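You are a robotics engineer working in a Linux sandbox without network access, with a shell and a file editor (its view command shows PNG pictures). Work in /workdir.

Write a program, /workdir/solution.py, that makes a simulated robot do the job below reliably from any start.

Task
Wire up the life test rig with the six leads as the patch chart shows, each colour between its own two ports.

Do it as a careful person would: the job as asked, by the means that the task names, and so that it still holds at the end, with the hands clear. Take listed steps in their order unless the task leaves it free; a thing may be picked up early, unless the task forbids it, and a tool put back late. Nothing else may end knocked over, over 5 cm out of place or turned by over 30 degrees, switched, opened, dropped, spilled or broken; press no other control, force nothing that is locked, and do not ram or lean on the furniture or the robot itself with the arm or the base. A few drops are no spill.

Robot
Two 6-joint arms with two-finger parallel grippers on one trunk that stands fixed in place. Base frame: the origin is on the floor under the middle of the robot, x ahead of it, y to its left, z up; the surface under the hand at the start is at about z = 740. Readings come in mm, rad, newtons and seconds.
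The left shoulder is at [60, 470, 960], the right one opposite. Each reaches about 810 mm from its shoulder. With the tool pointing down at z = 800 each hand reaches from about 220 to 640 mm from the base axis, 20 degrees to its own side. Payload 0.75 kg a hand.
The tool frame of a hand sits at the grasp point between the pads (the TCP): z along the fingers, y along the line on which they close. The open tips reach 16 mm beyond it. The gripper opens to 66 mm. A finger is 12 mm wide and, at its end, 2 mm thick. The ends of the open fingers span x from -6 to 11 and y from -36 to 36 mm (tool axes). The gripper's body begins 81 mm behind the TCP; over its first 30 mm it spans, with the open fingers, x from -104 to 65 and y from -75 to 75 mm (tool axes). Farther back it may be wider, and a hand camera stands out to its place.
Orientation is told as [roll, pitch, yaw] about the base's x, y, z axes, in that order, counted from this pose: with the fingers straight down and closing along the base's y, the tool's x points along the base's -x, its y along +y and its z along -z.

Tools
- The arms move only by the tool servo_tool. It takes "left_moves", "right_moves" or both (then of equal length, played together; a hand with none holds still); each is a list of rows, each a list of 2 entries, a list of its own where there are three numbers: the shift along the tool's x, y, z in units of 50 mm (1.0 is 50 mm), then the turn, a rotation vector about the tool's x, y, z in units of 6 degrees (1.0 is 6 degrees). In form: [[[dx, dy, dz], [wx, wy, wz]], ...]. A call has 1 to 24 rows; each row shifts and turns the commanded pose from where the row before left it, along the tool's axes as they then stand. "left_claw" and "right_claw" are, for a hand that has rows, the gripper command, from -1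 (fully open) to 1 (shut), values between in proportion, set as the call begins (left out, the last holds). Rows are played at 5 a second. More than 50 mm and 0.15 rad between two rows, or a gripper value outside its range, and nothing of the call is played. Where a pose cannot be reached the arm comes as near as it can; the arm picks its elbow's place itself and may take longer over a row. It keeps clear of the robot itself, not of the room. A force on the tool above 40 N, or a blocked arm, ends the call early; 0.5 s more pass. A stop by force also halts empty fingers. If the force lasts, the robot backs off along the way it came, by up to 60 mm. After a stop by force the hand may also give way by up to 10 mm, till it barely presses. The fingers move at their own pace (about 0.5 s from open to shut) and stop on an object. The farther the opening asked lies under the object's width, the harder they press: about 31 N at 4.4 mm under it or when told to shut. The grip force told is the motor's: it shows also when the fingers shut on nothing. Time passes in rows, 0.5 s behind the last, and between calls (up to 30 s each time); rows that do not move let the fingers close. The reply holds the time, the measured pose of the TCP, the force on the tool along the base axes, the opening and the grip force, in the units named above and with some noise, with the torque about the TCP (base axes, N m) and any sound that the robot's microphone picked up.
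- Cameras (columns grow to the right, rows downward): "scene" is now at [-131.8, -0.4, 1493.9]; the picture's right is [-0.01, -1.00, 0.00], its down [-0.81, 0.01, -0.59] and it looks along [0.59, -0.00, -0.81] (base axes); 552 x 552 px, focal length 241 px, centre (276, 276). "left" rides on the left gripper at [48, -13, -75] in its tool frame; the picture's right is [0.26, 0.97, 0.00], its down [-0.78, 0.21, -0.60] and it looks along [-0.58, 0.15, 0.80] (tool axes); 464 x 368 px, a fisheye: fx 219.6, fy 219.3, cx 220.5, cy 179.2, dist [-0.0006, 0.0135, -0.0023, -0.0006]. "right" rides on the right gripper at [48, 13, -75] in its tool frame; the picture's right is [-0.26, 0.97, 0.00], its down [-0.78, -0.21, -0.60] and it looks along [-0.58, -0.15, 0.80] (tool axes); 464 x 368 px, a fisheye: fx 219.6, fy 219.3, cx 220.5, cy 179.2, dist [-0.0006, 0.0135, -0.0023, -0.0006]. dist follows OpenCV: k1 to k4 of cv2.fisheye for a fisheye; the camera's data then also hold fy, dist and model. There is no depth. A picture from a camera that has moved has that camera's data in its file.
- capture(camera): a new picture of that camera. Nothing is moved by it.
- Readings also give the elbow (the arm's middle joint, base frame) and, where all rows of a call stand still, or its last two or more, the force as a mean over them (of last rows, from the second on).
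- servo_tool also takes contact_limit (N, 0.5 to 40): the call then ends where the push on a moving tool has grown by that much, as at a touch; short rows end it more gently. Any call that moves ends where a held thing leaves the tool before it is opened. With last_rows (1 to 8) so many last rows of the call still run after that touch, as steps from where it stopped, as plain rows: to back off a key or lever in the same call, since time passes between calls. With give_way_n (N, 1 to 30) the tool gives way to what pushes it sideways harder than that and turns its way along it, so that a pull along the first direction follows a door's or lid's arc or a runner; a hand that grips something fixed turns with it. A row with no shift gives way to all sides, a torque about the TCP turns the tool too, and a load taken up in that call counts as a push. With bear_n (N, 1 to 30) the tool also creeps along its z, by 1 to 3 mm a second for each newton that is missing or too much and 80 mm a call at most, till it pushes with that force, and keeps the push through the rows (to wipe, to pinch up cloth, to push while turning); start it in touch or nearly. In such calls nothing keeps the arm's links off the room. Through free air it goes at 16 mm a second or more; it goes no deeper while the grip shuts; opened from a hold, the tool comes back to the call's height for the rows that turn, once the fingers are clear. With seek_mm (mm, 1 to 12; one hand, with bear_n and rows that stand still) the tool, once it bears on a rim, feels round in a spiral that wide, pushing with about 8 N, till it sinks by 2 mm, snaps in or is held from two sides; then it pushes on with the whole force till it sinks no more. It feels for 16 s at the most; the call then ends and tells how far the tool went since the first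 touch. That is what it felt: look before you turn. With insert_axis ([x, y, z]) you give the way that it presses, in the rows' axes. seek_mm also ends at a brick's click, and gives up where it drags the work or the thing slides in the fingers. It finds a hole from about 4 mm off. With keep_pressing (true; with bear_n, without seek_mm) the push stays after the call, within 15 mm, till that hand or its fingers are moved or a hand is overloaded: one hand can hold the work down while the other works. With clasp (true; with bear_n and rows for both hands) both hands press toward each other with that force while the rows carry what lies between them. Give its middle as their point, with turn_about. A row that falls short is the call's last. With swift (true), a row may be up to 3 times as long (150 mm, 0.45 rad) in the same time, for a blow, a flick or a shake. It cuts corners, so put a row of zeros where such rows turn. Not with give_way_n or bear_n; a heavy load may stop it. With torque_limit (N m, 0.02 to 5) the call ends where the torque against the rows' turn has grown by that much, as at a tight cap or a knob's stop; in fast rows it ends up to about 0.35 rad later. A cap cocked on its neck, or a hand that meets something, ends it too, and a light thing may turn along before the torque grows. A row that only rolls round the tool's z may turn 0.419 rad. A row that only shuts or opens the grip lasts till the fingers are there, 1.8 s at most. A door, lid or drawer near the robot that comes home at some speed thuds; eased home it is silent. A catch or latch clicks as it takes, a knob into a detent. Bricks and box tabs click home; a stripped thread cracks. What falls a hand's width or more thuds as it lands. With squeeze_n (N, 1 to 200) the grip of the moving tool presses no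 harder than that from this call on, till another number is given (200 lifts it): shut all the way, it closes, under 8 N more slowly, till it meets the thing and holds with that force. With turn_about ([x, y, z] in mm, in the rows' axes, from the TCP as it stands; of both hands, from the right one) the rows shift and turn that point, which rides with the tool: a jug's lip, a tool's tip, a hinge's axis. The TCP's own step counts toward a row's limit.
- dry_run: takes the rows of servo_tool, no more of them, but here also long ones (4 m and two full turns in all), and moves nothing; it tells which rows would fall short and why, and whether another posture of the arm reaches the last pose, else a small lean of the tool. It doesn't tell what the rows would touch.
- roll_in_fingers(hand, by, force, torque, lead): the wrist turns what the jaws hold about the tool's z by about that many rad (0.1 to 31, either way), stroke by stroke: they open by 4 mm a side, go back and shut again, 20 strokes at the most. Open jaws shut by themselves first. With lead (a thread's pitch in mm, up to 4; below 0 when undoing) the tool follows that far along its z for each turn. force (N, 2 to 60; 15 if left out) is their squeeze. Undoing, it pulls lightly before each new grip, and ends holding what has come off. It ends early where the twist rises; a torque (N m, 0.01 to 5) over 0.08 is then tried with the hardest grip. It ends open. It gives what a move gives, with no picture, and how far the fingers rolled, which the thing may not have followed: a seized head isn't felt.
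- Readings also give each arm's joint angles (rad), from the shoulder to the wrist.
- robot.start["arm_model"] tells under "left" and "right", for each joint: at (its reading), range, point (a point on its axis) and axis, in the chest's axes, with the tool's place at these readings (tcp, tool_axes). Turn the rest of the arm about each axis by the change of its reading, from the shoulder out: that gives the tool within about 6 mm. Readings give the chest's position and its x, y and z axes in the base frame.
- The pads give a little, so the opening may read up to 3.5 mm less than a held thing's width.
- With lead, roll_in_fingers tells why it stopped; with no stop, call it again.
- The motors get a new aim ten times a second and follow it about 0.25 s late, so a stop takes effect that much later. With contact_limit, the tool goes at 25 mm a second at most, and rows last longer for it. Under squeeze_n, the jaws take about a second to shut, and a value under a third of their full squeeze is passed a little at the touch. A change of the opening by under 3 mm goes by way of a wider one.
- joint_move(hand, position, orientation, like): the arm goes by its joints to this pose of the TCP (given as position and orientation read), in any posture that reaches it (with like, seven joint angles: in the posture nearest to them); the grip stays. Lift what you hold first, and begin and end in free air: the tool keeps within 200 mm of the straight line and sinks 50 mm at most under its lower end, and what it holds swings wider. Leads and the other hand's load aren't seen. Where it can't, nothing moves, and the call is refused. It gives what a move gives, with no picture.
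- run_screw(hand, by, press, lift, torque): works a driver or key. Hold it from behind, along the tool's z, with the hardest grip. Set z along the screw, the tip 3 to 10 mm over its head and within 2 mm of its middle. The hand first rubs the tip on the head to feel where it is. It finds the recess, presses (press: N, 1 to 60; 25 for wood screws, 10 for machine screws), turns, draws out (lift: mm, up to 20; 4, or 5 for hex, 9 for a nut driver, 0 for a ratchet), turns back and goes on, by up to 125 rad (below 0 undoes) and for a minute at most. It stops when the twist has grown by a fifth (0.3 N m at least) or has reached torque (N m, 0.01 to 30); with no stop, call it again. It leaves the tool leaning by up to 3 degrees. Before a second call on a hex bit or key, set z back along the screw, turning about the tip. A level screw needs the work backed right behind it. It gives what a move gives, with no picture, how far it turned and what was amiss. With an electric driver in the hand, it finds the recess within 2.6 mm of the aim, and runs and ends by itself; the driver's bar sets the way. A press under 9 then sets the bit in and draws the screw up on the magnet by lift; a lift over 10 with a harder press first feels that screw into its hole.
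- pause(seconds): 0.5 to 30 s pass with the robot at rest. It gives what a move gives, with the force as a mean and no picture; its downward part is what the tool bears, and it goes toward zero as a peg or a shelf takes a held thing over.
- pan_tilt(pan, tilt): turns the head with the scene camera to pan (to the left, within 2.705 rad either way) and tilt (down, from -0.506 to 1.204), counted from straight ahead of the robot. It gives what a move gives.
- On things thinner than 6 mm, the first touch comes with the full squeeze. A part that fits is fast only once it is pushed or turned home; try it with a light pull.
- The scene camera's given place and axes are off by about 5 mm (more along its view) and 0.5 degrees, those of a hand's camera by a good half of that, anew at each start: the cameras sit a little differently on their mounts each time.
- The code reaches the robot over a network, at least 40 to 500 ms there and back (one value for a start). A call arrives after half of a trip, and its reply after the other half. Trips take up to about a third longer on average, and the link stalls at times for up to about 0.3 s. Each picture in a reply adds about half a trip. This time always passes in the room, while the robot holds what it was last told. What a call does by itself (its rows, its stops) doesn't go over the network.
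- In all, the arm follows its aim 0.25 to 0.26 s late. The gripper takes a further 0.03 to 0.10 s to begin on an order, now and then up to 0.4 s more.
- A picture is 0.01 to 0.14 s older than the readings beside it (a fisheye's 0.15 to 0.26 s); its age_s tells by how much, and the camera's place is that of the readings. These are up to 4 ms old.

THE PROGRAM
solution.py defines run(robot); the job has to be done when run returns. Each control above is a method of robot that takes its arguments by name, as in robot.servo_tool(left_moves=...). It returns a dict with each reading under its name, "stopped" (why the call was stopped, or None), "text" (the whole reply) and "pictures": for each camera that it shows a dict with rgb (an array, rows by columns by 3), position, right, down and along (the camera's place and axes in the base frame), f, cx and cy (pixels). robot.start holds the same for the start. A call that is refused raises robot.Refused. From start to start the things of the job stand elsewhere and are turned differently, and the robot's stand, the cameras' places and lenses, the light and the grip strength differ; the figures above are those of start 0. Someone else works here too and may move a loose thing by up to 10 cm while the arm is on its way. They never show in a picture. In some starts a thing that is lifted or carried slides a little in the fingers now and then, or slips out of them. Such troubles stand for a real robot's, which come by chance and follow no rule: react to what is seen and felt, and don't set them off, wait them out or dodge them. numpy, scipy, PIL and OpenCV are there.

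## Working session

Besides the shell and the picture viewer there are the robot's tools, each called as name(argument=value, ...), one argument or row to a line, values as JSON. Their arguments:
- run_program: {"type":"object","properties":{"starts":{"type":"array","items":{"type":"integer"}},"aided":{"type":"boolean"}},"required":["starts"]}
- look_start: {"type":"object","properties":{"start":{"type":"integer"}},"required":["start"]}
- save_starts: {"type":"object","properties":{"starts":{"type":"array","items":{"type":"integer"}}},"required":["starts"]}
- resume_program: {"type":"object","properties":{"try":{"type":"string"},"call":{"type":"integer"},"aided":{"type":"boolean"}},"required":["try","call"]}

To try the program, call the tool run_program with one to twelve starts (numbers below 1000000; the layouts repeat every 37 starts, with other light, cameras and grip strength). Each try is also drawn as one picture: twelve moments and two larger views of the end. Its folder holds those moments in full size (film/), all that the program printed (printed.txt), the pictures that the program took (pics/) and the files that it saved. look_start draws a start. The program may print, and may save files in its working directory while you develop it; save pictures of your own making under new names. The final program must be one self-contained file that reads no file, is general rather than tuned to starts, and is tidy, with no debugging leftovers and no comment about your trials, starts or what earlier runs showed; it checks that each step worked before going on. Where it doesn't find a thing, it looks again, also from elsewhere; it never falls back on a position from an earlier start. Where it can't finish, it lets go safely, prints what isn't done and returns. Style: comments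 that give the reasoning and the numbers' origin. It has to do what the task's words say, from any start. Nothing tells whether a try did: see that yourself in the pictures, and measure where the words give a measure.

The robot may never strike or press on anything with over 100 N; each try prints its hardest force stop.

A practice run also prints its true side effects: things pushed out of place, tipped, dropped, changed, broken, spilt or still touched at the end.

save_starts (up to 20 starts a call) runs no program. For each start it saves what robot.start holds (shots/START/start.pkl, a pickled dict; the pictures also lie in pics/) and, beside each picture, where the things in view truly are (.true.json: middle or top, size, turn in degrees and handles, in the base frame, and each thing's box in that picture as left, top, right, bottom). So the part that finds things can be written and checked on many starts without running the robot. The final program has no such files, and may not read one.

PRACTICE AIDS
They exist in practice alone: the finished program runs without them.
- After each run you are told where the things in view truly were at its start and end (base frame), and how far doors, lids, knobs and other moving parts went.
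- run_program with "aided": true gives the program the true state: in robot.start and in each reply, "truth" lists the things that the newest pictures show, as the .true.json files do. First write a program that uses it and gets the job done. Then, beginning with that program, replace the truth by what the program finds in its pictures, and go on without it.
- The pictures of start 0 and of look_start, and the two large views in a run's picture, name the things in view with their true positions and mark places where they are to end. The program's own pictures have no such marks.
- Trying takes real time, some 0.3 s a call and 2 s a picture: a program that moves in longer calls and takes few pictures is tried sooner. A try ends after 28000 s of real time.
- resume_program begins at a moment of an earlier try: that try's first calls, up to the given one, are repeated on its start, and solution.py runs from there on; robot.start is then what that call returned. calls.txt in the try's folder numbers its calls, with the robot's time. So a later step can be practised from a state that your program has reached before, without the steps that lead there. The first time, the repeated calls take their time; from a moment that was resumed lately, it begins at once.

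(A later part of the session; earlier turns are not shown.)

run_program(
  starts=[67,41,42,43,44,45,46,47,48,49,50,51],
  aided=true,
)

```text
start 67: the program ran to its end; ended at 494 s after 325 calls; force stops 0; side effects: none; picture: runs/058_start67/film.png
truly, at the start (base frame, mm): red lead middle [324.0, 286.0, 743.0]; red plug middle [210.0, 320.0, 746.0], turned -114.0 degrees; red plug middle [194.0, 286.0, 746.0], turned -114.0 degrees; green lead middle [456.0, -423.0, 743.0]; green plug middle [329.0, -411.0, 746.0], turned -87.0 degrees; green plug middle [331.0, -449.0, 746.0], turned -87.0 degrees; black lead middle [537.0, -326.0, 743.0]; black plug middle [430.0, -255.0, 746.0], turned -115.0 degrees; black plug middle [414.0, -290.0, 746.0], turned -115.0 degrees; yellow lead middle [509.0, 387.0, 743.0]; yellow plug middle [381.0, 395.0, 746.0], turned -85.0 degrees; yellow plug middle [384.0, 357.0, 746.0], turned -85.0 degrees; blue lead middle [514.0, 232.0, 742.0]; blue plug middle [395.0, 256.0, 746.0], turned -103.0 degrees; blue plug middle [386.0, 219.0, 746.0], turned -103.0 degrees; white lead middle [364.0, -294.0, 743.0]
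truly, at the end (base frame, mm): red lead middle [328.0, 286.0, 743.0]; red plug middle [210.0, 320.0, 746.0], turned -114.0 degrees; red plug middle [200.0, 284.0, 746.0], turned -111.0 degrees; green lead middle [376.0, 90.0, 849.0]; green plug middle [307.0, 62.0, 798.0], turned -161.0 degrees; black lead middle [537.0, -326.0, 743.0]; black plug middle [430.0, -255.0, 746.0], turned -115.0 degrees; black plug middle [414.0, -290.0, 746.0], turned -115.0 degrees; yellow lead middle [509.0, 386.0, 743.0]; yellow plug middle [381.0, 395.0, 746.0], turned -85.0 degrees; yellow plug middle [384.0, 357.0, 746.0], turned -85.0 degrees; blue lead middle [515.0, 235.0, 743.0]; blue plug middle [398.0, 249.0, 746.0], turned -98.0 degrees; blue plug middle [388.0, 236.0, 746.0], turned -106.0 degrees; white lead middle [364.0, -294.0, 743.0]; white plug middle [251.0, -229.0, 746.0], turned -97.0 degrees
green seated 2
filled 2

start 41: the program ran to its end; ended at 417 s after 265 calls; force stops 0; side effects: none; picture: runs/058_start41/film.png
truly, at the start (base frame, mm): red lead middle [377.0, 360.0, 743.0]; red plug middle [249.0, 349.0, 746.0], turned -76.0 degrees; red plug middle [258.0, 312.0, 746.0], turned -76.0 degrees; green lead middle [407.0, -409.0, 743.0]; green plug middle [283.0, -380.0, 746.0], turned -95.0 degrees; green plug middle [280.0, -418.0, 746.0], turned -95.0 degrees; black lead middle [370.0, -126.0, 743.0]; black plug middle [248.0, -111.0, 746.0], turned -53.0 degrees; black plug middle [271.0, -141.0, 746.0], turned -53.0 degrees; yellow lead middle [358.0, 492.0, 743.0]; yellow plug middle [230.0, 488.0, 746.0], turned -80.0 degrees; yellow plug middle [237.0, 450.0, 746.0], turned -80.0 degrees; blue lead middle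 [549.0, 244.0, 743.0]; blue plug middle [425.0, 276.0, 746.0], turned -96.0 degrees; blue plug middle [421.0, 239.0, 746.0], turned -96.0 degrees; white lead middle [451.0, -323.0, 743.0]
truly, at the end (base frame, mm): red lead middle [377.0, 360.0, 743.0]; red plug middle [249.0, 349.0, 746.0], turned -76.0 degrees; red plug middle [258.0, 312.0, 746.0], turned -76.0 degrees; green lead middle [407.0, -409.0, 743.0]; green plug middle [283.0, -380.0, 746.0], turned -95.0 degrees; green plug middle [280.0, -418.0, 746.0], turned -95.0 degrees; black lead middle [370.0, -126.0, 743.0]; black plug middle [248.0, -111.0, 746.0], turned -53.0 degrees; black plug middle [271.0, -141.0, 746.0], turned -52.0 degrees; yellow lead middle [358.0, 492.0, 743.0]; yellow plug middle [230.0, 488.0, 746.0], turned -80.0 degrees; yellow plug middle [237.0, 450.0, 746.0], turned -80.0 degrees; blue lead middle [549.0, 244.0, 743.0]; blue plug middle [425.0, 276.0, 746.0], turned -96.0 degrees; blue plug middle [421.0, 239.0, 746.0], turned -96.0 degrees; white lead middle [425.0, -81.0, 810.0]
white seated 2
filled 2

start 42: the program ran to its end; ended at 643 s after 358 calls; force stops 1, the hardest at 40 N; side effects: none; picture: runs/058_start42/film.png
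truly, at the start (base frame, mm): red lead middle [580.0, 329.0, 743.0]; red plug middle [471.0, 396.0, 746.0], turned -113.0 degrees; red plug middle [456.0, 361.0, 746.0], turned -113.0 degrees; green lead middle [443.0, -411.0, 743.0]; green plug middle [315.0, -400.0, 746.0], turned -86.0 degrees; green plug middle [317.0, -438.0, 746.0], turned -86.0 degrees; black lead middle [592.0, -301.0, 743.0]; black plug middle [503.0, -209.0, 746.0], turned -127.0 degrees; black plug middle [480.0, -239.0, 746.0], turned -127.0 degrees; yellow lead middle [418.0, 453.0, 743.0]; yellow plug middle [293.0, 483.0, 746.0], turned -95.0 degrees; yellow plug middle [289.0, 446.0, 746.0], turned -95.0 degrees; blue lead middle [490.0, 275.0, 743.0]; blue plug middle [369.0, 317.0, 746.0], turned -101.0 degrees; blue plug middle [362.0, 280.0, 746.0], turned -101.0 degrees; white lead middle [425.0, -199.0, 743.0]
truly, at the end (base frame, mm): red lead middle [581.0, 328.0, 743.0]; red plug middle [471.0, 396.0, 746.0], turned -113.0 degrees; green lead middle [443.0, -411.0, 743.0]; green plug middle [315.0, -400.0, 746.0], turned -86.0 degrees; green plug middle [317.0, -438.0, 746.0], turned -86.0 degrees; black lead middle [549.0, 57.0, 839.0]; black plug middle [553.0, 63.0, 813.0], turned 99.0 degrees; black plug middle [543.0, -17.0, 815.0], turned -102.0 degrees; yellow lead middle [418.0, 453.0, 743.0]; yellow plug middle [293.0, 483.0, 746.0], turned -95.0 degrees; yellow plug middle [289.0, 446.0, 746.0], turned -95.0 degrees; blue lead middle [489.0, 274.0, 743.0]; blue plug middle [368.0, 317.0, 746.0], turned -104.0 degrees; blue plug middle [362.0, 280.0, 746.0], turned -101.0 degrees; white lead middle [419.0, -191.0, 743.0]; white plug middle [304.0, -235.0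, 746.0], turned -53.0 degrees
black seated 1
filled 2

start 43: the program ran to its end; ended at 581 s after 318 calls; force stops 0; side effects: none; picture: runs/058_start43/film.png
truly, at the start (base frame, mm): red lead middle [445.0, 418.0, 743.0]; red plug middle [334.0, 482.0, 746.0], turned -111.0 degrees; red plug middle [320.0, 447.0, 746.0], turned -111.0 degrees; green lead middle [423.0, -289.0, 743.0]; green plug middle [320.0, -213.0, 746.0], turned -118.0 degrees; green plug middle [302.0, -247.0, 746.0], turned -118.0 degrees; black lead middle [480.0, -75.0, 743.0]; black plug middle [354.0, -56.0, 746.0], turned -61.0 degrees; black plug middle [373.0, -89.0, 746.0], turned -61.0 degrees; yellow lead middle [571.0, 519.0, 743.0]; yellow plug middle [452.0, 568.0, 746.0], turned -104.0 degrees; yellow plug middle [443.0, 531.0, 746.0], turned -104.0 degrees; blue lead middle [500.0, 338.0, 743.0]; blue plug middle [375.0, 369.0, 746.0], turned -95.0 degrees; blue plug middle [372.0, 331.0, 746.0], turned -95.0 degrees; white lead middle [573.0, -190.0, 743.0]
truly, at the end (base frame, mm): red lead middle [445.0, 417.0, 743.0]; red plug middle [334.0, 482.0, 746.0], turned -112.0 degrees; red plug middle [320.0, 447.0, 746.0], turned -111.0 degrees; green lead middle [423.0, -289.0, 743.0]; green plug middle [320.0, -213.0, 746.0], turned -118.0 degrees; green plug middle [302.0, -247.0, 746.0], turned -118.0 degrees; black lead middle [535.0, 136.0, 818.0]; black plug middle [563.0, 164.0, 814.0], turned 91.0 degrees; black plug middle [551.0, 80.0, 814.0], turned 89.0 degrees; yellow lead middle [571.0, 519.0, 743.0]; yellow plug middle [452.0, 568.0, 746.0], turned -104.0 degrees; yellow plug middle [443.0, 531.0, 746.0], turned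 -103.0 degrees; blue lead middle [504.0, 333.0, 743.0]; blue plug middle [385.0, 375.0, 746.0], turned -101.0 degrees; blue plug middle [372.0, 331.0, 746.0], turned -96.0 degrees; white lead middle [569.0, -182.0, 743.0]
black seated 2
filled 2

start 44: the program ran to its end; ended at 442 s after 258 calls; force stops 0; side effects: none; picture: runs/058_start44/film.png
truly, at the start (base frame, mm): red lead middle [329.0, 236.0, 743.0]; red plug middle [208.0, 277.0, 746.0], turned -100.0 degrees; red plug middle [201.0, 239.0, 746.0], turned -99.0 degrees; green lead middle [428.0, -469.0, 743.0]; green plug middle [310.0, -418.0, 746.0], turned -105.0 degrees; green plug middle [300.0, -454.0, 746.0], turned -105.0 degrees; black lead middle [438.0, -228.0, 743.0]; black plug middle [307.0, -231.0, 746.0], turned -64.0 degrees; black plug middle [324.0, -265.0, 746.0], turned -64.0 degrees; yellow lead middle [486.0, 361.0, 743.0]; yellow plug middle [371.0, 417.0, 746.0], turned -108.0 degrees; yellow plug middle [359.0, 381.0, 746.0], turned -108.0 degrees; blue lead middle [350.0, 178.0, 744.0]; blue plug middle [219.0, 154.0, 746.0], turned -75.0 degrees; blue plug middle [239.0, 130.0, 746.0], turned -81.0 degrees; white lead middle [464.0, -370.0, 743.0]
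truly, at the end (base frame, mm): red lead middle [329.0, 236.0, 743.0]; green lead middle [428.0, -469.0, 743.0]; green plug middle [310.0, -418.0, 746.0], turned -105.0 degrees; green plug middle [300.0, -454.0, 746.0], turned -105.0 degrees; black lead middle [438.0, -228.0, 743.0]; black plug middle [307.0, -231.0, 746.0], turned -64.0 degrees; black plug middle [324.0, -265.0, 746.0], turned -62.0 degrees; yellow lead middle [486.0, 361.0, 743.0]; yellow plug middle [371.0, 417.0, 746.0], turned -108.0 degrees; yellow plug middle [359.0, 381.0, 746.0], turned -108.0 degrees; blue lead middle [350.0, 178.0, 744.0]; blue plug middle [239.0, 130.0, 746.0], turned -81.0 degrees; white lead middle [351.0, -42.0, 848.0]; white plug middle [313.0, -114.0, 798.0], turned 84.0 degrees; white plug middle [441.0, -94.0, 813.0], turned 87.0 degrees; bright switch middle [222.0, 545.0, 744.0], turned -96.0 degrees
white seated 2
filled 2

start 45: the program ran to its end; ended at 418 s after 247 calls; force stops 0; side effects: none; picture: runs/058_start45/film.png
truly, at the start (base frame, mm): red lead middle [464.0, 416.0, 743.0]; red plug middle [338.0, 438.0, 746.0], turned -91.0 degrees; red plug middle [337.0, 400.0, 746.0], turned -91.0 degrees; green lead middle [556.0, -358.0, 743.0]; green plug middle [436.0, -312.0, 746.0], turned -102.0 degrees; green plug middle [428.0, -349.0, 746.0], turned -102.0 degrees; black lead middle [479.0, -158.0, 743.0]; black plug middle [376.0, -82.0, 746.0], turned -93.0 degrees; black plug middle [374.0, -120.0, 746.0], turned -93.0 degrees; yellow lead middle [490.0, 525.0, 743.0]; yellow plug middle [362.0, 516.0, 746.0], turned -77.0 degrees; yellow plug middle [371.0, 479.0, 746.0], turned -77.0 degrees; blue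 lead middle [390.0, 257.0, 743.0]; blue plug middle [283.0, 328.0, 746.0], turned -115.0 degrees; blue plug middle [267.0, 294.0, 746.0], turned -115.0 degrees; white lead middle [397.0, -183.0, 743.0]
truly, at the end (base frame, mm): red lead middle [465.0, 119.0, 808.0]; red plug middle [512.0, 176.0, 813.0], turned -89.0 degrees; red plug middle [362.0, 119.0, 798.0], turned -4.0 degrees; green lead middle [556.0, -358.0, 743.0]; green plug middle [436.0, -312.0, 746.0], turned -102.0 degrees; green plug middle [428.0, -349.0, 746.0], turned -102.0 degrees; black lead middle [479.0, -158.0, 743.0]; black plug middle [376.0, -82.0, 746.0], turned -93.0 degrees; black plug middle [374.0, -120.0, 746.0], turned -93.0 degrees; yellow lead middle [490.0, 525.0, 743.0]; yellow plug middle [362.0, 516.0, 746.0], turned -77.0 degrees; yellow plug middle [371.0, 479.0, 746.0], turned -77.0 degrees; blue lead middle [390.0, 258.0, 743.0]; blue plug middle [282.0, 325.0, 746.0], turned -120.0 degrees; blue plug middle [267.0, 293.0, 746.0], turned -113.0 degrees; white lead middle [397.0, -183.0, 743.0]
red seated 2
filled 2

start 46: the program ran to its end; ended at 475 s after 304 calls; force stops 0; side effects: none; picture: runs/058_start46/film.png
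truly, at the start (base frame, mm): red lead middle [378.0, 381.0, 743.0]; red plug middle [265.0, 417.0, 746.0], turned -117.0 degrees; red plug middle [248.0, 383.0, 746.0], turned -117.0 degrees; green lead middle [568.0, -310.0, 743.0]; green plug middle [440.0, -318.0, 746.0], turned -77.0 degrees; green plug middle [448.0, -356.0, 746.0], turned -77.0 degrees; black lead middle [437.0, -166.0, 743.0]; black plug middle [335.0, -92.0, 746.0], turned -123.0 degrees; black plug middle [314.0, -124.0, 746.0], turned -123.0 degrees; yellow lead middle [405.0, 520.0, 743.0]; yellow plug middle [277.0, 534.0, 746.0], turned -88.0 degrees; yellow plug middle [278.0, 496.0, 746.0], turned -88.0 degrees; blue lead middle [457.0, 338.0, 743.0]; blue plug middle [330.0, 352.0, 746.0], turned -88.0 degrees; blue plug middle [331.0, 314.0, 746.0], turned -88.0 degrees; white lead middle [589.0, -242.0, 743.0]
truly, at the end (base frame, mm): red lead middle [380.0, 384.0, 743.0]; red plug middle [266.0, 417.0, 746.0], turned -117.0 degrees; red plug middle [249.0, 383.0, 746.0], turned -113.0 degrees; green lead middle [568.0, -310.0, 743.0]; green plug middle [440.0, -318.0, 746.0], turned -77.0 degrees; green plug middle [448.0, -356.0, 746.0], turned -77.0 degrees; black lead middle [488.0, 128.0, 802.0]; black plug middle [507.0, 153.0, 813.0], turned -88.0 degrees; black plug middle [509.0, 46.0, 813.0], turned -179.0 degrees; yellow lead middle [405.0, 520.0, 743.0]; yellow plug middle [277.0, 534.0, 746.0], turned -88.0 degrees; yellow plug middle [278.0, 496.0, 746.0], turned -89.0 degrees; blue lead middle [457.0, 336.0, 743.0]; blue plug middle [330.0, 352.0, 746.0], turned -88.0 degrees; blue plug middle [332.0, 315.0, 746.0], turned -90.0 degrees; white lead middle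 [589.0, -242.0, 743.0]
black seated 2
filled 2

start 47: the program ran to its end; ended at 677 s after 369 calls; force stops 0; side effects: none; picture: runs/058_start47/film.png
truly, at the start (base frame, mm): red lead middle [352.0, 322.0, 743.0]; red plug middle [247.0, 395.0, 746.0], turned -116.0 degrees; red plug middle [230.0, 361.0, 746.0], turned -116.0 degrees; green lead middle [438.0, -379.0, 743.0]; green plug middle [312.0, -344.0, 746.0], turned -95.0 degrees; green plug middle [312.0, -383.0, 746.0], turned -101.0 degrees; black lead middle [496.0, -178.0, 743.0]; black plug middle [384.0, -117.0, 746.0], turned -110.0 degrees; black plug middle [371.0, -153.0, 746.0], turned -110.0 degrees; yellow lead middle [463.0, 469.0, 743.0]; yellow plug middle [343.0, 513.0, 746.0], turned -101.0 degrees; yellow plug middle [335.0, 476.0, 746.0], turned -101.0 degrees; blue lead middle [379.0, 231.0, 743.0]; blue plug middle [271.0, 299.0, 746.0], turned -114.0 degrees; blue plug middle [256.0, 264.0, 746.0], turned -114.0 degrees; white lead middle [363.0, -331.0, 743.0]
truly, at the end (base frame, mm): red lead middle [310.0, 385.0, 743.0]; green lead middle [438.0, -379.0, 743.0]; green plug middle [312.0, -344.0, 746.0], turned -95.0 degrees; green plug middle [312.0, -383.0, 746.0], turned -101.0 degrees; black lead middle [513.0, 80.0, 849.0]; black plug middle [515.0, 142.0, 813.0], turned 93.0 degrees; black plug middle [508.0, 44.0, 818.0], turned 79.0 degrees; yellow lead middle [463.0, 469.0, 743.0]; yellow plug middle [343.0, 513.0, 746.0], turned -101.0 degrees; yellow plug middle [335.0, 476.0, 746.0], turned -101.0 degrees; blue lead middle [380.0, 233.0, 743.0]; blue plug middle [271.0, 299.0, 746.0], turned -114.0 degrees; blue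 plug middle [256.0, 265.0, 746.0], turned -110.0 degrees; white lead middle [363.0, -331.0, 743.0]; white plug middle [265.0, -248.0, 746.0], turned -123.0 degrees; white plug middle [245.0, -280.0, 746.0], turned -121.0 degrees
black seated 1
filled 2

start 48: the program ran to its end; ended at 461 s after 269 calls; force stops 0; side effects: none; picture: runs/058_start48/film.png
truly, at the start (base frame, mm): red lead middle [362.0, 303.0, 743.0]; red plug middle [257.0, 377.0, 746.0], turned -117.0 degrees; red plug middle [240.0, 343.0, 746.0], turned -117.0 degrees; green lead middle [359.0, -186.0, 743.0]; green plug middle [236.0, -223.0, 746.0], turned -65.0 degrees; green plug middle [252.0, -257.0, 746.0], turned -65.0 degrees; black lead middle [391.0, -81.0, 743.0]; black plug middle [282.0, -124.0, 746.0], turned -59.0 degrees; black plug middle [301.0, -157.0, 746.0], turned -59.0 degrees; yellow lead middle [366.0, 580.0, 743.0]; yellow plug middle [256.0, 515.0, 746.0], turned -51.0 degrees; yellow plug middle [280.0, 485.0, 746.0], turned -51.0 degrees; blue lead middle [397.0, 252.0, 744.0]; blue plug middle [285.0, 255.0, 746.0], turned -110.0 degrees; blue plug middle [272.0, 219.0, 746.0], turned -110.0 degrees; white lead middle [454.0, -307.0, 743.0]
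truly, at the end (base frame, mm): red lead middle [441.0, 195.0, 823.0]; red plug middle [507.0, 171.0, 813.0], turned -82.0 degrees; red plug middle [363.0, 150.0, 798.0], turned 5.0 degrees; green lead middle [359.0, -186.0, 743.0]; green plug middle [236.0, -223.0, 746.0], turned -65.0 degrees; green plug middle [252.0, -257.0, 746.0], turned -65.0 degrees; black lead middle [391.0, -81.0, 743.0]; black plug middle [282.0, -124.0, 746.0], turned -59.0 degrees; black plug middle [301.0, -157.0, 746.0], turned -59.0 degrees; yellow lead middle [366.0, 580.0, 743.0]; yellow plug middle [256.0, 515.0, 746.0], turned -51.0 degrees; yellow plug middle [280.0, 485.0, 746.0], turned -51.0 degrees; blue lead middle [397.0, 249.0, 743.0]; blue plug middle [285.0, 254.0, 746.0], turned -114.0 degrees; blue plug middle [272.0, 220.0, 746.0], turned -110.0 degrees; white lead middle [454.0, -307.0, 743.0]
red seated 2
filled 2

start 49: the program ran to its end; ended at 421 s after 264 calls; force stops 1, the hardest at 40 N; side effects: none; picture: runs/058_start49/film.png
truly, at the start (base frame, mm): red lead middle [480.0, 429.0, 743.0]; red plug middle [364.0, 483.0, 746.0], turned -106.0 degrees; red plug middle [353.0, 447.0, 746.0], turned -106.0 degrees; green lead middle [470.0, -242.0, 743.0]; green plug middle [342.0, -247.0, 746.0], turned -81.0 degrees; green plug middle [349.0, -285.0, 746.0], turned -78.0 degrees; black lead middle [571.0, -100.0, 743.0]; black plug middle [460.0, -49.0, 746.0], turned -63.0 degrees; black plug middle [477.0, -83.0, 746.0], turned -63.0 degrees; yellow lead middle [617.0, 478.0, 743.0]; yellow plug middle [491.0, 504.0, 746.0], turned -93.0 degrees; yellow plug middle [489.0, 466.0, 746.0], turned -93.0 degrees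; blue lead middle [475.0, 280.0, 743.0]; blue plug middle [356.0, 282.0, 746.0], turned -100.0 degrees; blue plug middle [349.0, 245.0, 746.0], turned -100.0 degrees; white lead middle [544.0, -201.0, 744.0]
truly, at the end (base frame, mm): red lead middle [480.0, 429.0, 743.0]; red plug middle [364.0, 483.0, 746.0], turned -106.0 degrees; red plug middle [353.0, 447.0, 746.0], turned -106.0 degrees; green lead middle [472.0, -239.0, 743.0]; green plug middle [347.0, -246.0, 746.0], turned -79.0 degrees; green plug middle [349.0, -284.0, 746.0], turned -74.0 degrees; black lead middle [572.0, -98.0, 743.0]; black plug middle [462.0, -34.0, 746.0], turned -77.0 degrees; black plug middle [484.0, -75.0, 747.0], turned -62.0 degrees; yellow lead middle [617.0, 478.0, 743.0]; yellow plug middle [491.0, 504.0, 746.0], turned -93.0 degrees; yellow plug middle [489.0, 466.0, 746.0], turned -93.0 degrees; blue lead middle [475.0, 280.0, 743.0]; blue plug middle [356.0, 282.0, 746.0], turned -100.0 degrees; blue plug middle [349.0, 245.0, 746.0], turned -100.0 degrees; white lead middle [559.0, -17.0, 827.0]
white seated 1
filled 2

start 50: the program ran to its end; ended at 411 s after 269 calls; force stops 0; side effects: none; picture: runs/058_start50/film.png
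truly, at the start (base frame, mm): red lead middle [455.0, 285.0, 743.0]; red plug middle [327.0, 286.0, 746.0], turned -82.0 degrees; red plug middle [332.0, 248.0, 746.0], turned -82.0 degrees; green lead middle [423.0, -549.0, 743.0]; green plug middle [306.0, -498.0, 746.0], turned -105.0 degrees; green plug middle [296.0, -535.0, 746.0], turned -105.0 degrees; black lead middle [547.0, -328.0, 743.0]; black plug middle [428.0, -281.0, 746.0], turned -103.0 degrees; black plug middle [420.0, -318.0, 746.0], turned -103.0 degrees; yellow lead middle [563.0, 394.0, 743.0]; yellow plug middle [435.0, 404.0, 746.0], turned -86.0 degrees; yellow plug middle [438.0, 366.0, 746.0], turned -86.0 degrees; blue lead middle [356.0, 211.0, 743.0]; blue plug middle [233.0, 169.0, 746.0], turned -52.0 degrees; blue plug middle [256.0, 139.0, 746.0], turned -52.0 degrees; white lead middle [411.0, -432.0, 743.0]
truly, at the end (base frame, mm): red lead middle [455.0, 285.0, 743.0]; red plug middle [327.0, 286.0, 746.0], turned -82.0 degrees; red plug middle [332.0, 248.0, 746.0], turned -82.0 degrees; green lead middle [423.0, -549.0, 743.0]; green plug middle [306.0, -498.0, 746.0], turned -105.0 degrees; green plug middle [296.0, -535.0, 746.0], turned -105.0 degrees; black lead middle [547.0, -327.0, 743.0]; black plug middle [428.0, -281.0, 746.0], turned -103.0 degrees; black plug middle [420.0, -317.0, 746.0], turned -100.0 degrees; yellow lead middle [563.0, 394.0, 743.0]; yellow plug middle [435.0, 404.0, 746.0], turned -86.0 degrees; yellow plug middle [438.0, 366.0, 746.0], turned -86.0 degrees; blue lead middle [356.0, 211.0, 743.0]; blue plug middle [233.0, 169.0, 746.0], turned -52.0 degrees; blue plug middle [256.0, 139.0, 746.0], turned -52.0 degrees; white lead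 middle [454.0, -134.0, 821.0]
white seated 2
filled 2

start 51: the program ran to its end; ended at 398 s after 270 calls; force stops 3, the hardest at 40 N; side effects: none; picture: runs/058_start51/film.png
truly, at the start (base frame, mm): red lead middle [417.0, 282.0, 743.0]; red plug middle [305.0, 303.0, 746.0], turned -115.0 degrees; red plug middle [289.0, 269.0, 746.0], turned -115.0 degrees; green lead middle [572.0, -447.0, 743.0]; green plug middle [477.0, -360.0, 746.0], turned -124.0 degrees; green plug middle [456.0, -392.0, 746.0], turned -124.0 degrees; black lead middle [407.0, -257.0, 743.0]; black plug middle [302.0, -183.0, 746.0], turned -116.0 degrees; black plug middle [285.0, -217.0, 746.0], turned -115.0 degrees; yellow lead middle [450.0, 383.0, 743.0]; yellow plug middle [338.0, 446.0, 746.0], turned -111.0 degrees; yellow plug middle [324.0, 410.0, 746.0], turned -111.0 degrees; blue lead middle [570.0, 265.0, 743.0]; blue plug middle [442.0, 261.0, 746.0], turned -80.0 degrees; blue plug middle [448.0, 224.0, 746.0], turned -80.0 degrees; white lead middle [495.0, -300.0, 743.0]
truly, at the end (base frame, mm): red lead middle [417.0, 282.0, 743.0]; red plug middle [305.0, 303.0, 746.0], turned -115.0 degrees; red plug middle [289.0, 269.0, 746.0], turned -115.0 degrees; green lead middle [572.0, -447.0, 743.0]; green plug middle [477.0, -360.0, 746.0], turned -123.0 degrees; green plug middle [456.0, -392.0, 746.0], turned -124.0 degrees; black lead middle [407.0, -252.0, 743.0]; black plug middle [300.0, -181.0, 746.0], turned -111.0 degrees; black plug middle [285.0, -217.0, 746.0], turned -115.0 degrees; yellow lead middle [450.0, 383.0, 743.0]; yellow plug middle [338.0, 446.0, 746.0], turned -111.0 degrees; yellow plug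 middle [324.0, 410.0, 746.0], turned -111.0 degrees; blue lead middle [570.0, 265.0, 743.0]; blue plug middle [442.0, 261.0, 746.0], turned -80.0 degrees; blue plug middle [448.0, 224.0, 746.0], turned -80.0 degrees; white lead middle [471.0, -65.0, 819.0]
white seated 2
filled 2
```

```bash
cd /workdir; ls src; wc -l src/*.py | tail -20; for s in 42 47 49; do echo == $s; grep -nE "REVISIT|regrip|draw|HALF|push|FAKE POP|reseat|unplug|seated" runs/058_start$s/log.txt | cut -c1-220 | tail -30; done
```

```text
a_geom.py
b_arm.py
c_box.py
d_survey.py
e_plug.py
f_chart.py
g_hand.py
h_held.py
i_cell.py
j_insert.py
k_job.py
l_run.py
   148 src/a_geom.py
   222 src/b_arm.py
   191 src/c_box.py
    40 src/d_survey.py
   139 src/e_plug.py
    97 src/f_chart.py
   155 src/g_hand.py
    68 src/h_held.py
   201 src/i_cell.py
   425 src/j_insert.py
   600 src/k_job.py
    94 src/l_run.py
  2380 total
== 42
188:  push 11.00 (-0.16 0.07 -13.9) 
200:REVISIT black lead in battery NEG unplug 0.00
205:regrip (-0.91 4.7 -18.0)
208:    #139 pic 31 left regrip
210:  draw 9 (-0.29 0.47 -12.7)
212:  draw 12 (-0.38 0.44 -11.0)
214:  draw 15 (-0.43 0.34 -8.8)
216:  draw 18 (8.1 -13.7 43.6)
335:  push 6.00 (-0.55 -0.06 -7.6) 
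337:  push 9.00 (-0.29 0.09 -12.7) 
339:  push 11.00 (-0.23 -0.08 -13.9) 
431:HALF 6.51
476:REVISIT black lead in counter COM reseat 0.89
481:regrip (-2.56 -0.29 -15.9)
484:    #317 pic 69 left regrip
490:  push 9 (-0.51 -0.05 -12.0) 
492:  push 12 (-0.18 -0.12 -12.1) 
494:  push 15 (-0.08 -0.27 -12.2) 
500:  push 9 (-0.03 -0.23 -12.1) 
502:  push 12 (-0.05 -0.37 -12.1) 
504:  push 15 (0.08 -0.29 -12.4) 
509:REVISIT black lead in battery NEG reseat 0.82
514:regrip (-1.90 2.18 -17.6)
517:    #340 pic 71 left regrip
523:  push 9 (0.26 -0.33 -7.7) 
525:  push 12 (0.36 -0.41 -7.8) 
527:  push 15 (0.32 -0.26 -7.8) 
533:  push 9 (0.25 -0.27 -7.5) 
535:  push 12 (0.32 -0.35 -7.7) 
537:  push 15 (0.38 -0.36 -7.8) 
== 47
199:REVISIT black lead in battery NEG unplug 0.00
204:regrip (-0.16 1.77 -16.0)
207:    #139 pic 31 left regrip
209:  draw 9 (0.20 -0.56 -12.6)
211:  draw 12 (7.1 -6.6 9.8)
329:  push 6.00 (0.64 -0.43 -0.48) 
331:  push 9.00 (0.67 -0.36 -0.57) 
333:  push 12.00 (0.56 -0.17 -0.76) 
343:  push 6.00 (-1.33 0.36 -5.5) 
345:  push 9.00 (-0.88 0.61 -13.4) 
347:  push 11.00 (-0.58 0.47 -13.6) 
458:HALF 7.08
503:REVISIT black lead in counter COM reseat 0.86
508:regrip (-3.5 2.15 -19.6)
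511:    #328 pic 69 left regrip
517:  push 9 (0.17 0.15 -8.2) 
519:  push 12 (0.66 0.05 -8.7) 
521:  push 15 (0.66 0.22 -8.9) 
527:  push 9 (0.66 -0.06 -8.9) 
529:  push 12 (0.76 0.06 -8.9) 
531:  push 15 (0.74 0.08 -8.9) 
536:REVISIT black lead in battery NEG reseat 0.85
541:regrip (0.58 6.0 -16.7)
544:    #351 pic 71 left regrip
550:  push 9 (1.06 0.44 -7.6) 
552:  push 12 (1.27 0.50 -7.6) 
554:  push 15 (1.43 0.55 -7.6) 
560:  push 9 (1.47 0.51 -7.9) 
562:  push 12 (1.60 0.56 -7.9) 
564:  push 15 (1.73 0.65 -7.8) 
== 49
109:  push 11.00 (0.98 0.45 -14.6) 
121:REVISIT white lead in counter 1 unplug 0.00
126:regrip (-4.0 -2.88 -22.6)
129:    #86 pic 21 right regrip
131:  draw 9 (-0.34 -1.21 -11.6)
133:  draw 12 (11.8 4.6 40.3)
221:  push 6.00 (-1.35 0.05 -3.7) 
223:  push 9.00 (-1.29 0.23 -10.6) 
225:  push 12.00 (-0.68 0.32 -13.9) 
227:  push 14.00 (-0.36 0.38 -14.1) 
291:HALF 8.60
335:REVISIT white lead in sample C reseat 0.98
340:regrip (-7.7 2.96 -19.0)
343:    #221 pic 52 right regrip
349:  push 9 (-0.74 -0.40 -10.2) 
351:  push 12 (-0.75 -0.29 -10.3) 
353:  push 15 (-0.64 -0.37 -10.3) 
359:  push 9 (-0.59 -0.38 -10.2) 
361:  push 12 (-0.59 -0.35 -10.2) 
363:  push 15 (-0.60 -0.36 -10.3) 
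368:REVISIT white lead in counter 1 reseat 0.00
374:regrip (-2.83 -1.20 -17.1)
377:    #245 pic 54 right regrip
383:  push 9 (-0.12 -0.02 -9.0) 
385:  push 12 (0.11 -0.21 -9.5) 
387:  push 15 (-1.25 0.27 -11.7) 
389:  push 15 (-1.41 0.00 -12.3) 
395:  push 9 (-1.29 -0.00 -12.3) 
397:  push 12 (-1.29 -0.11 -12.5) 
399:  push 15 (-1.54 0.06 -12.3) 
```

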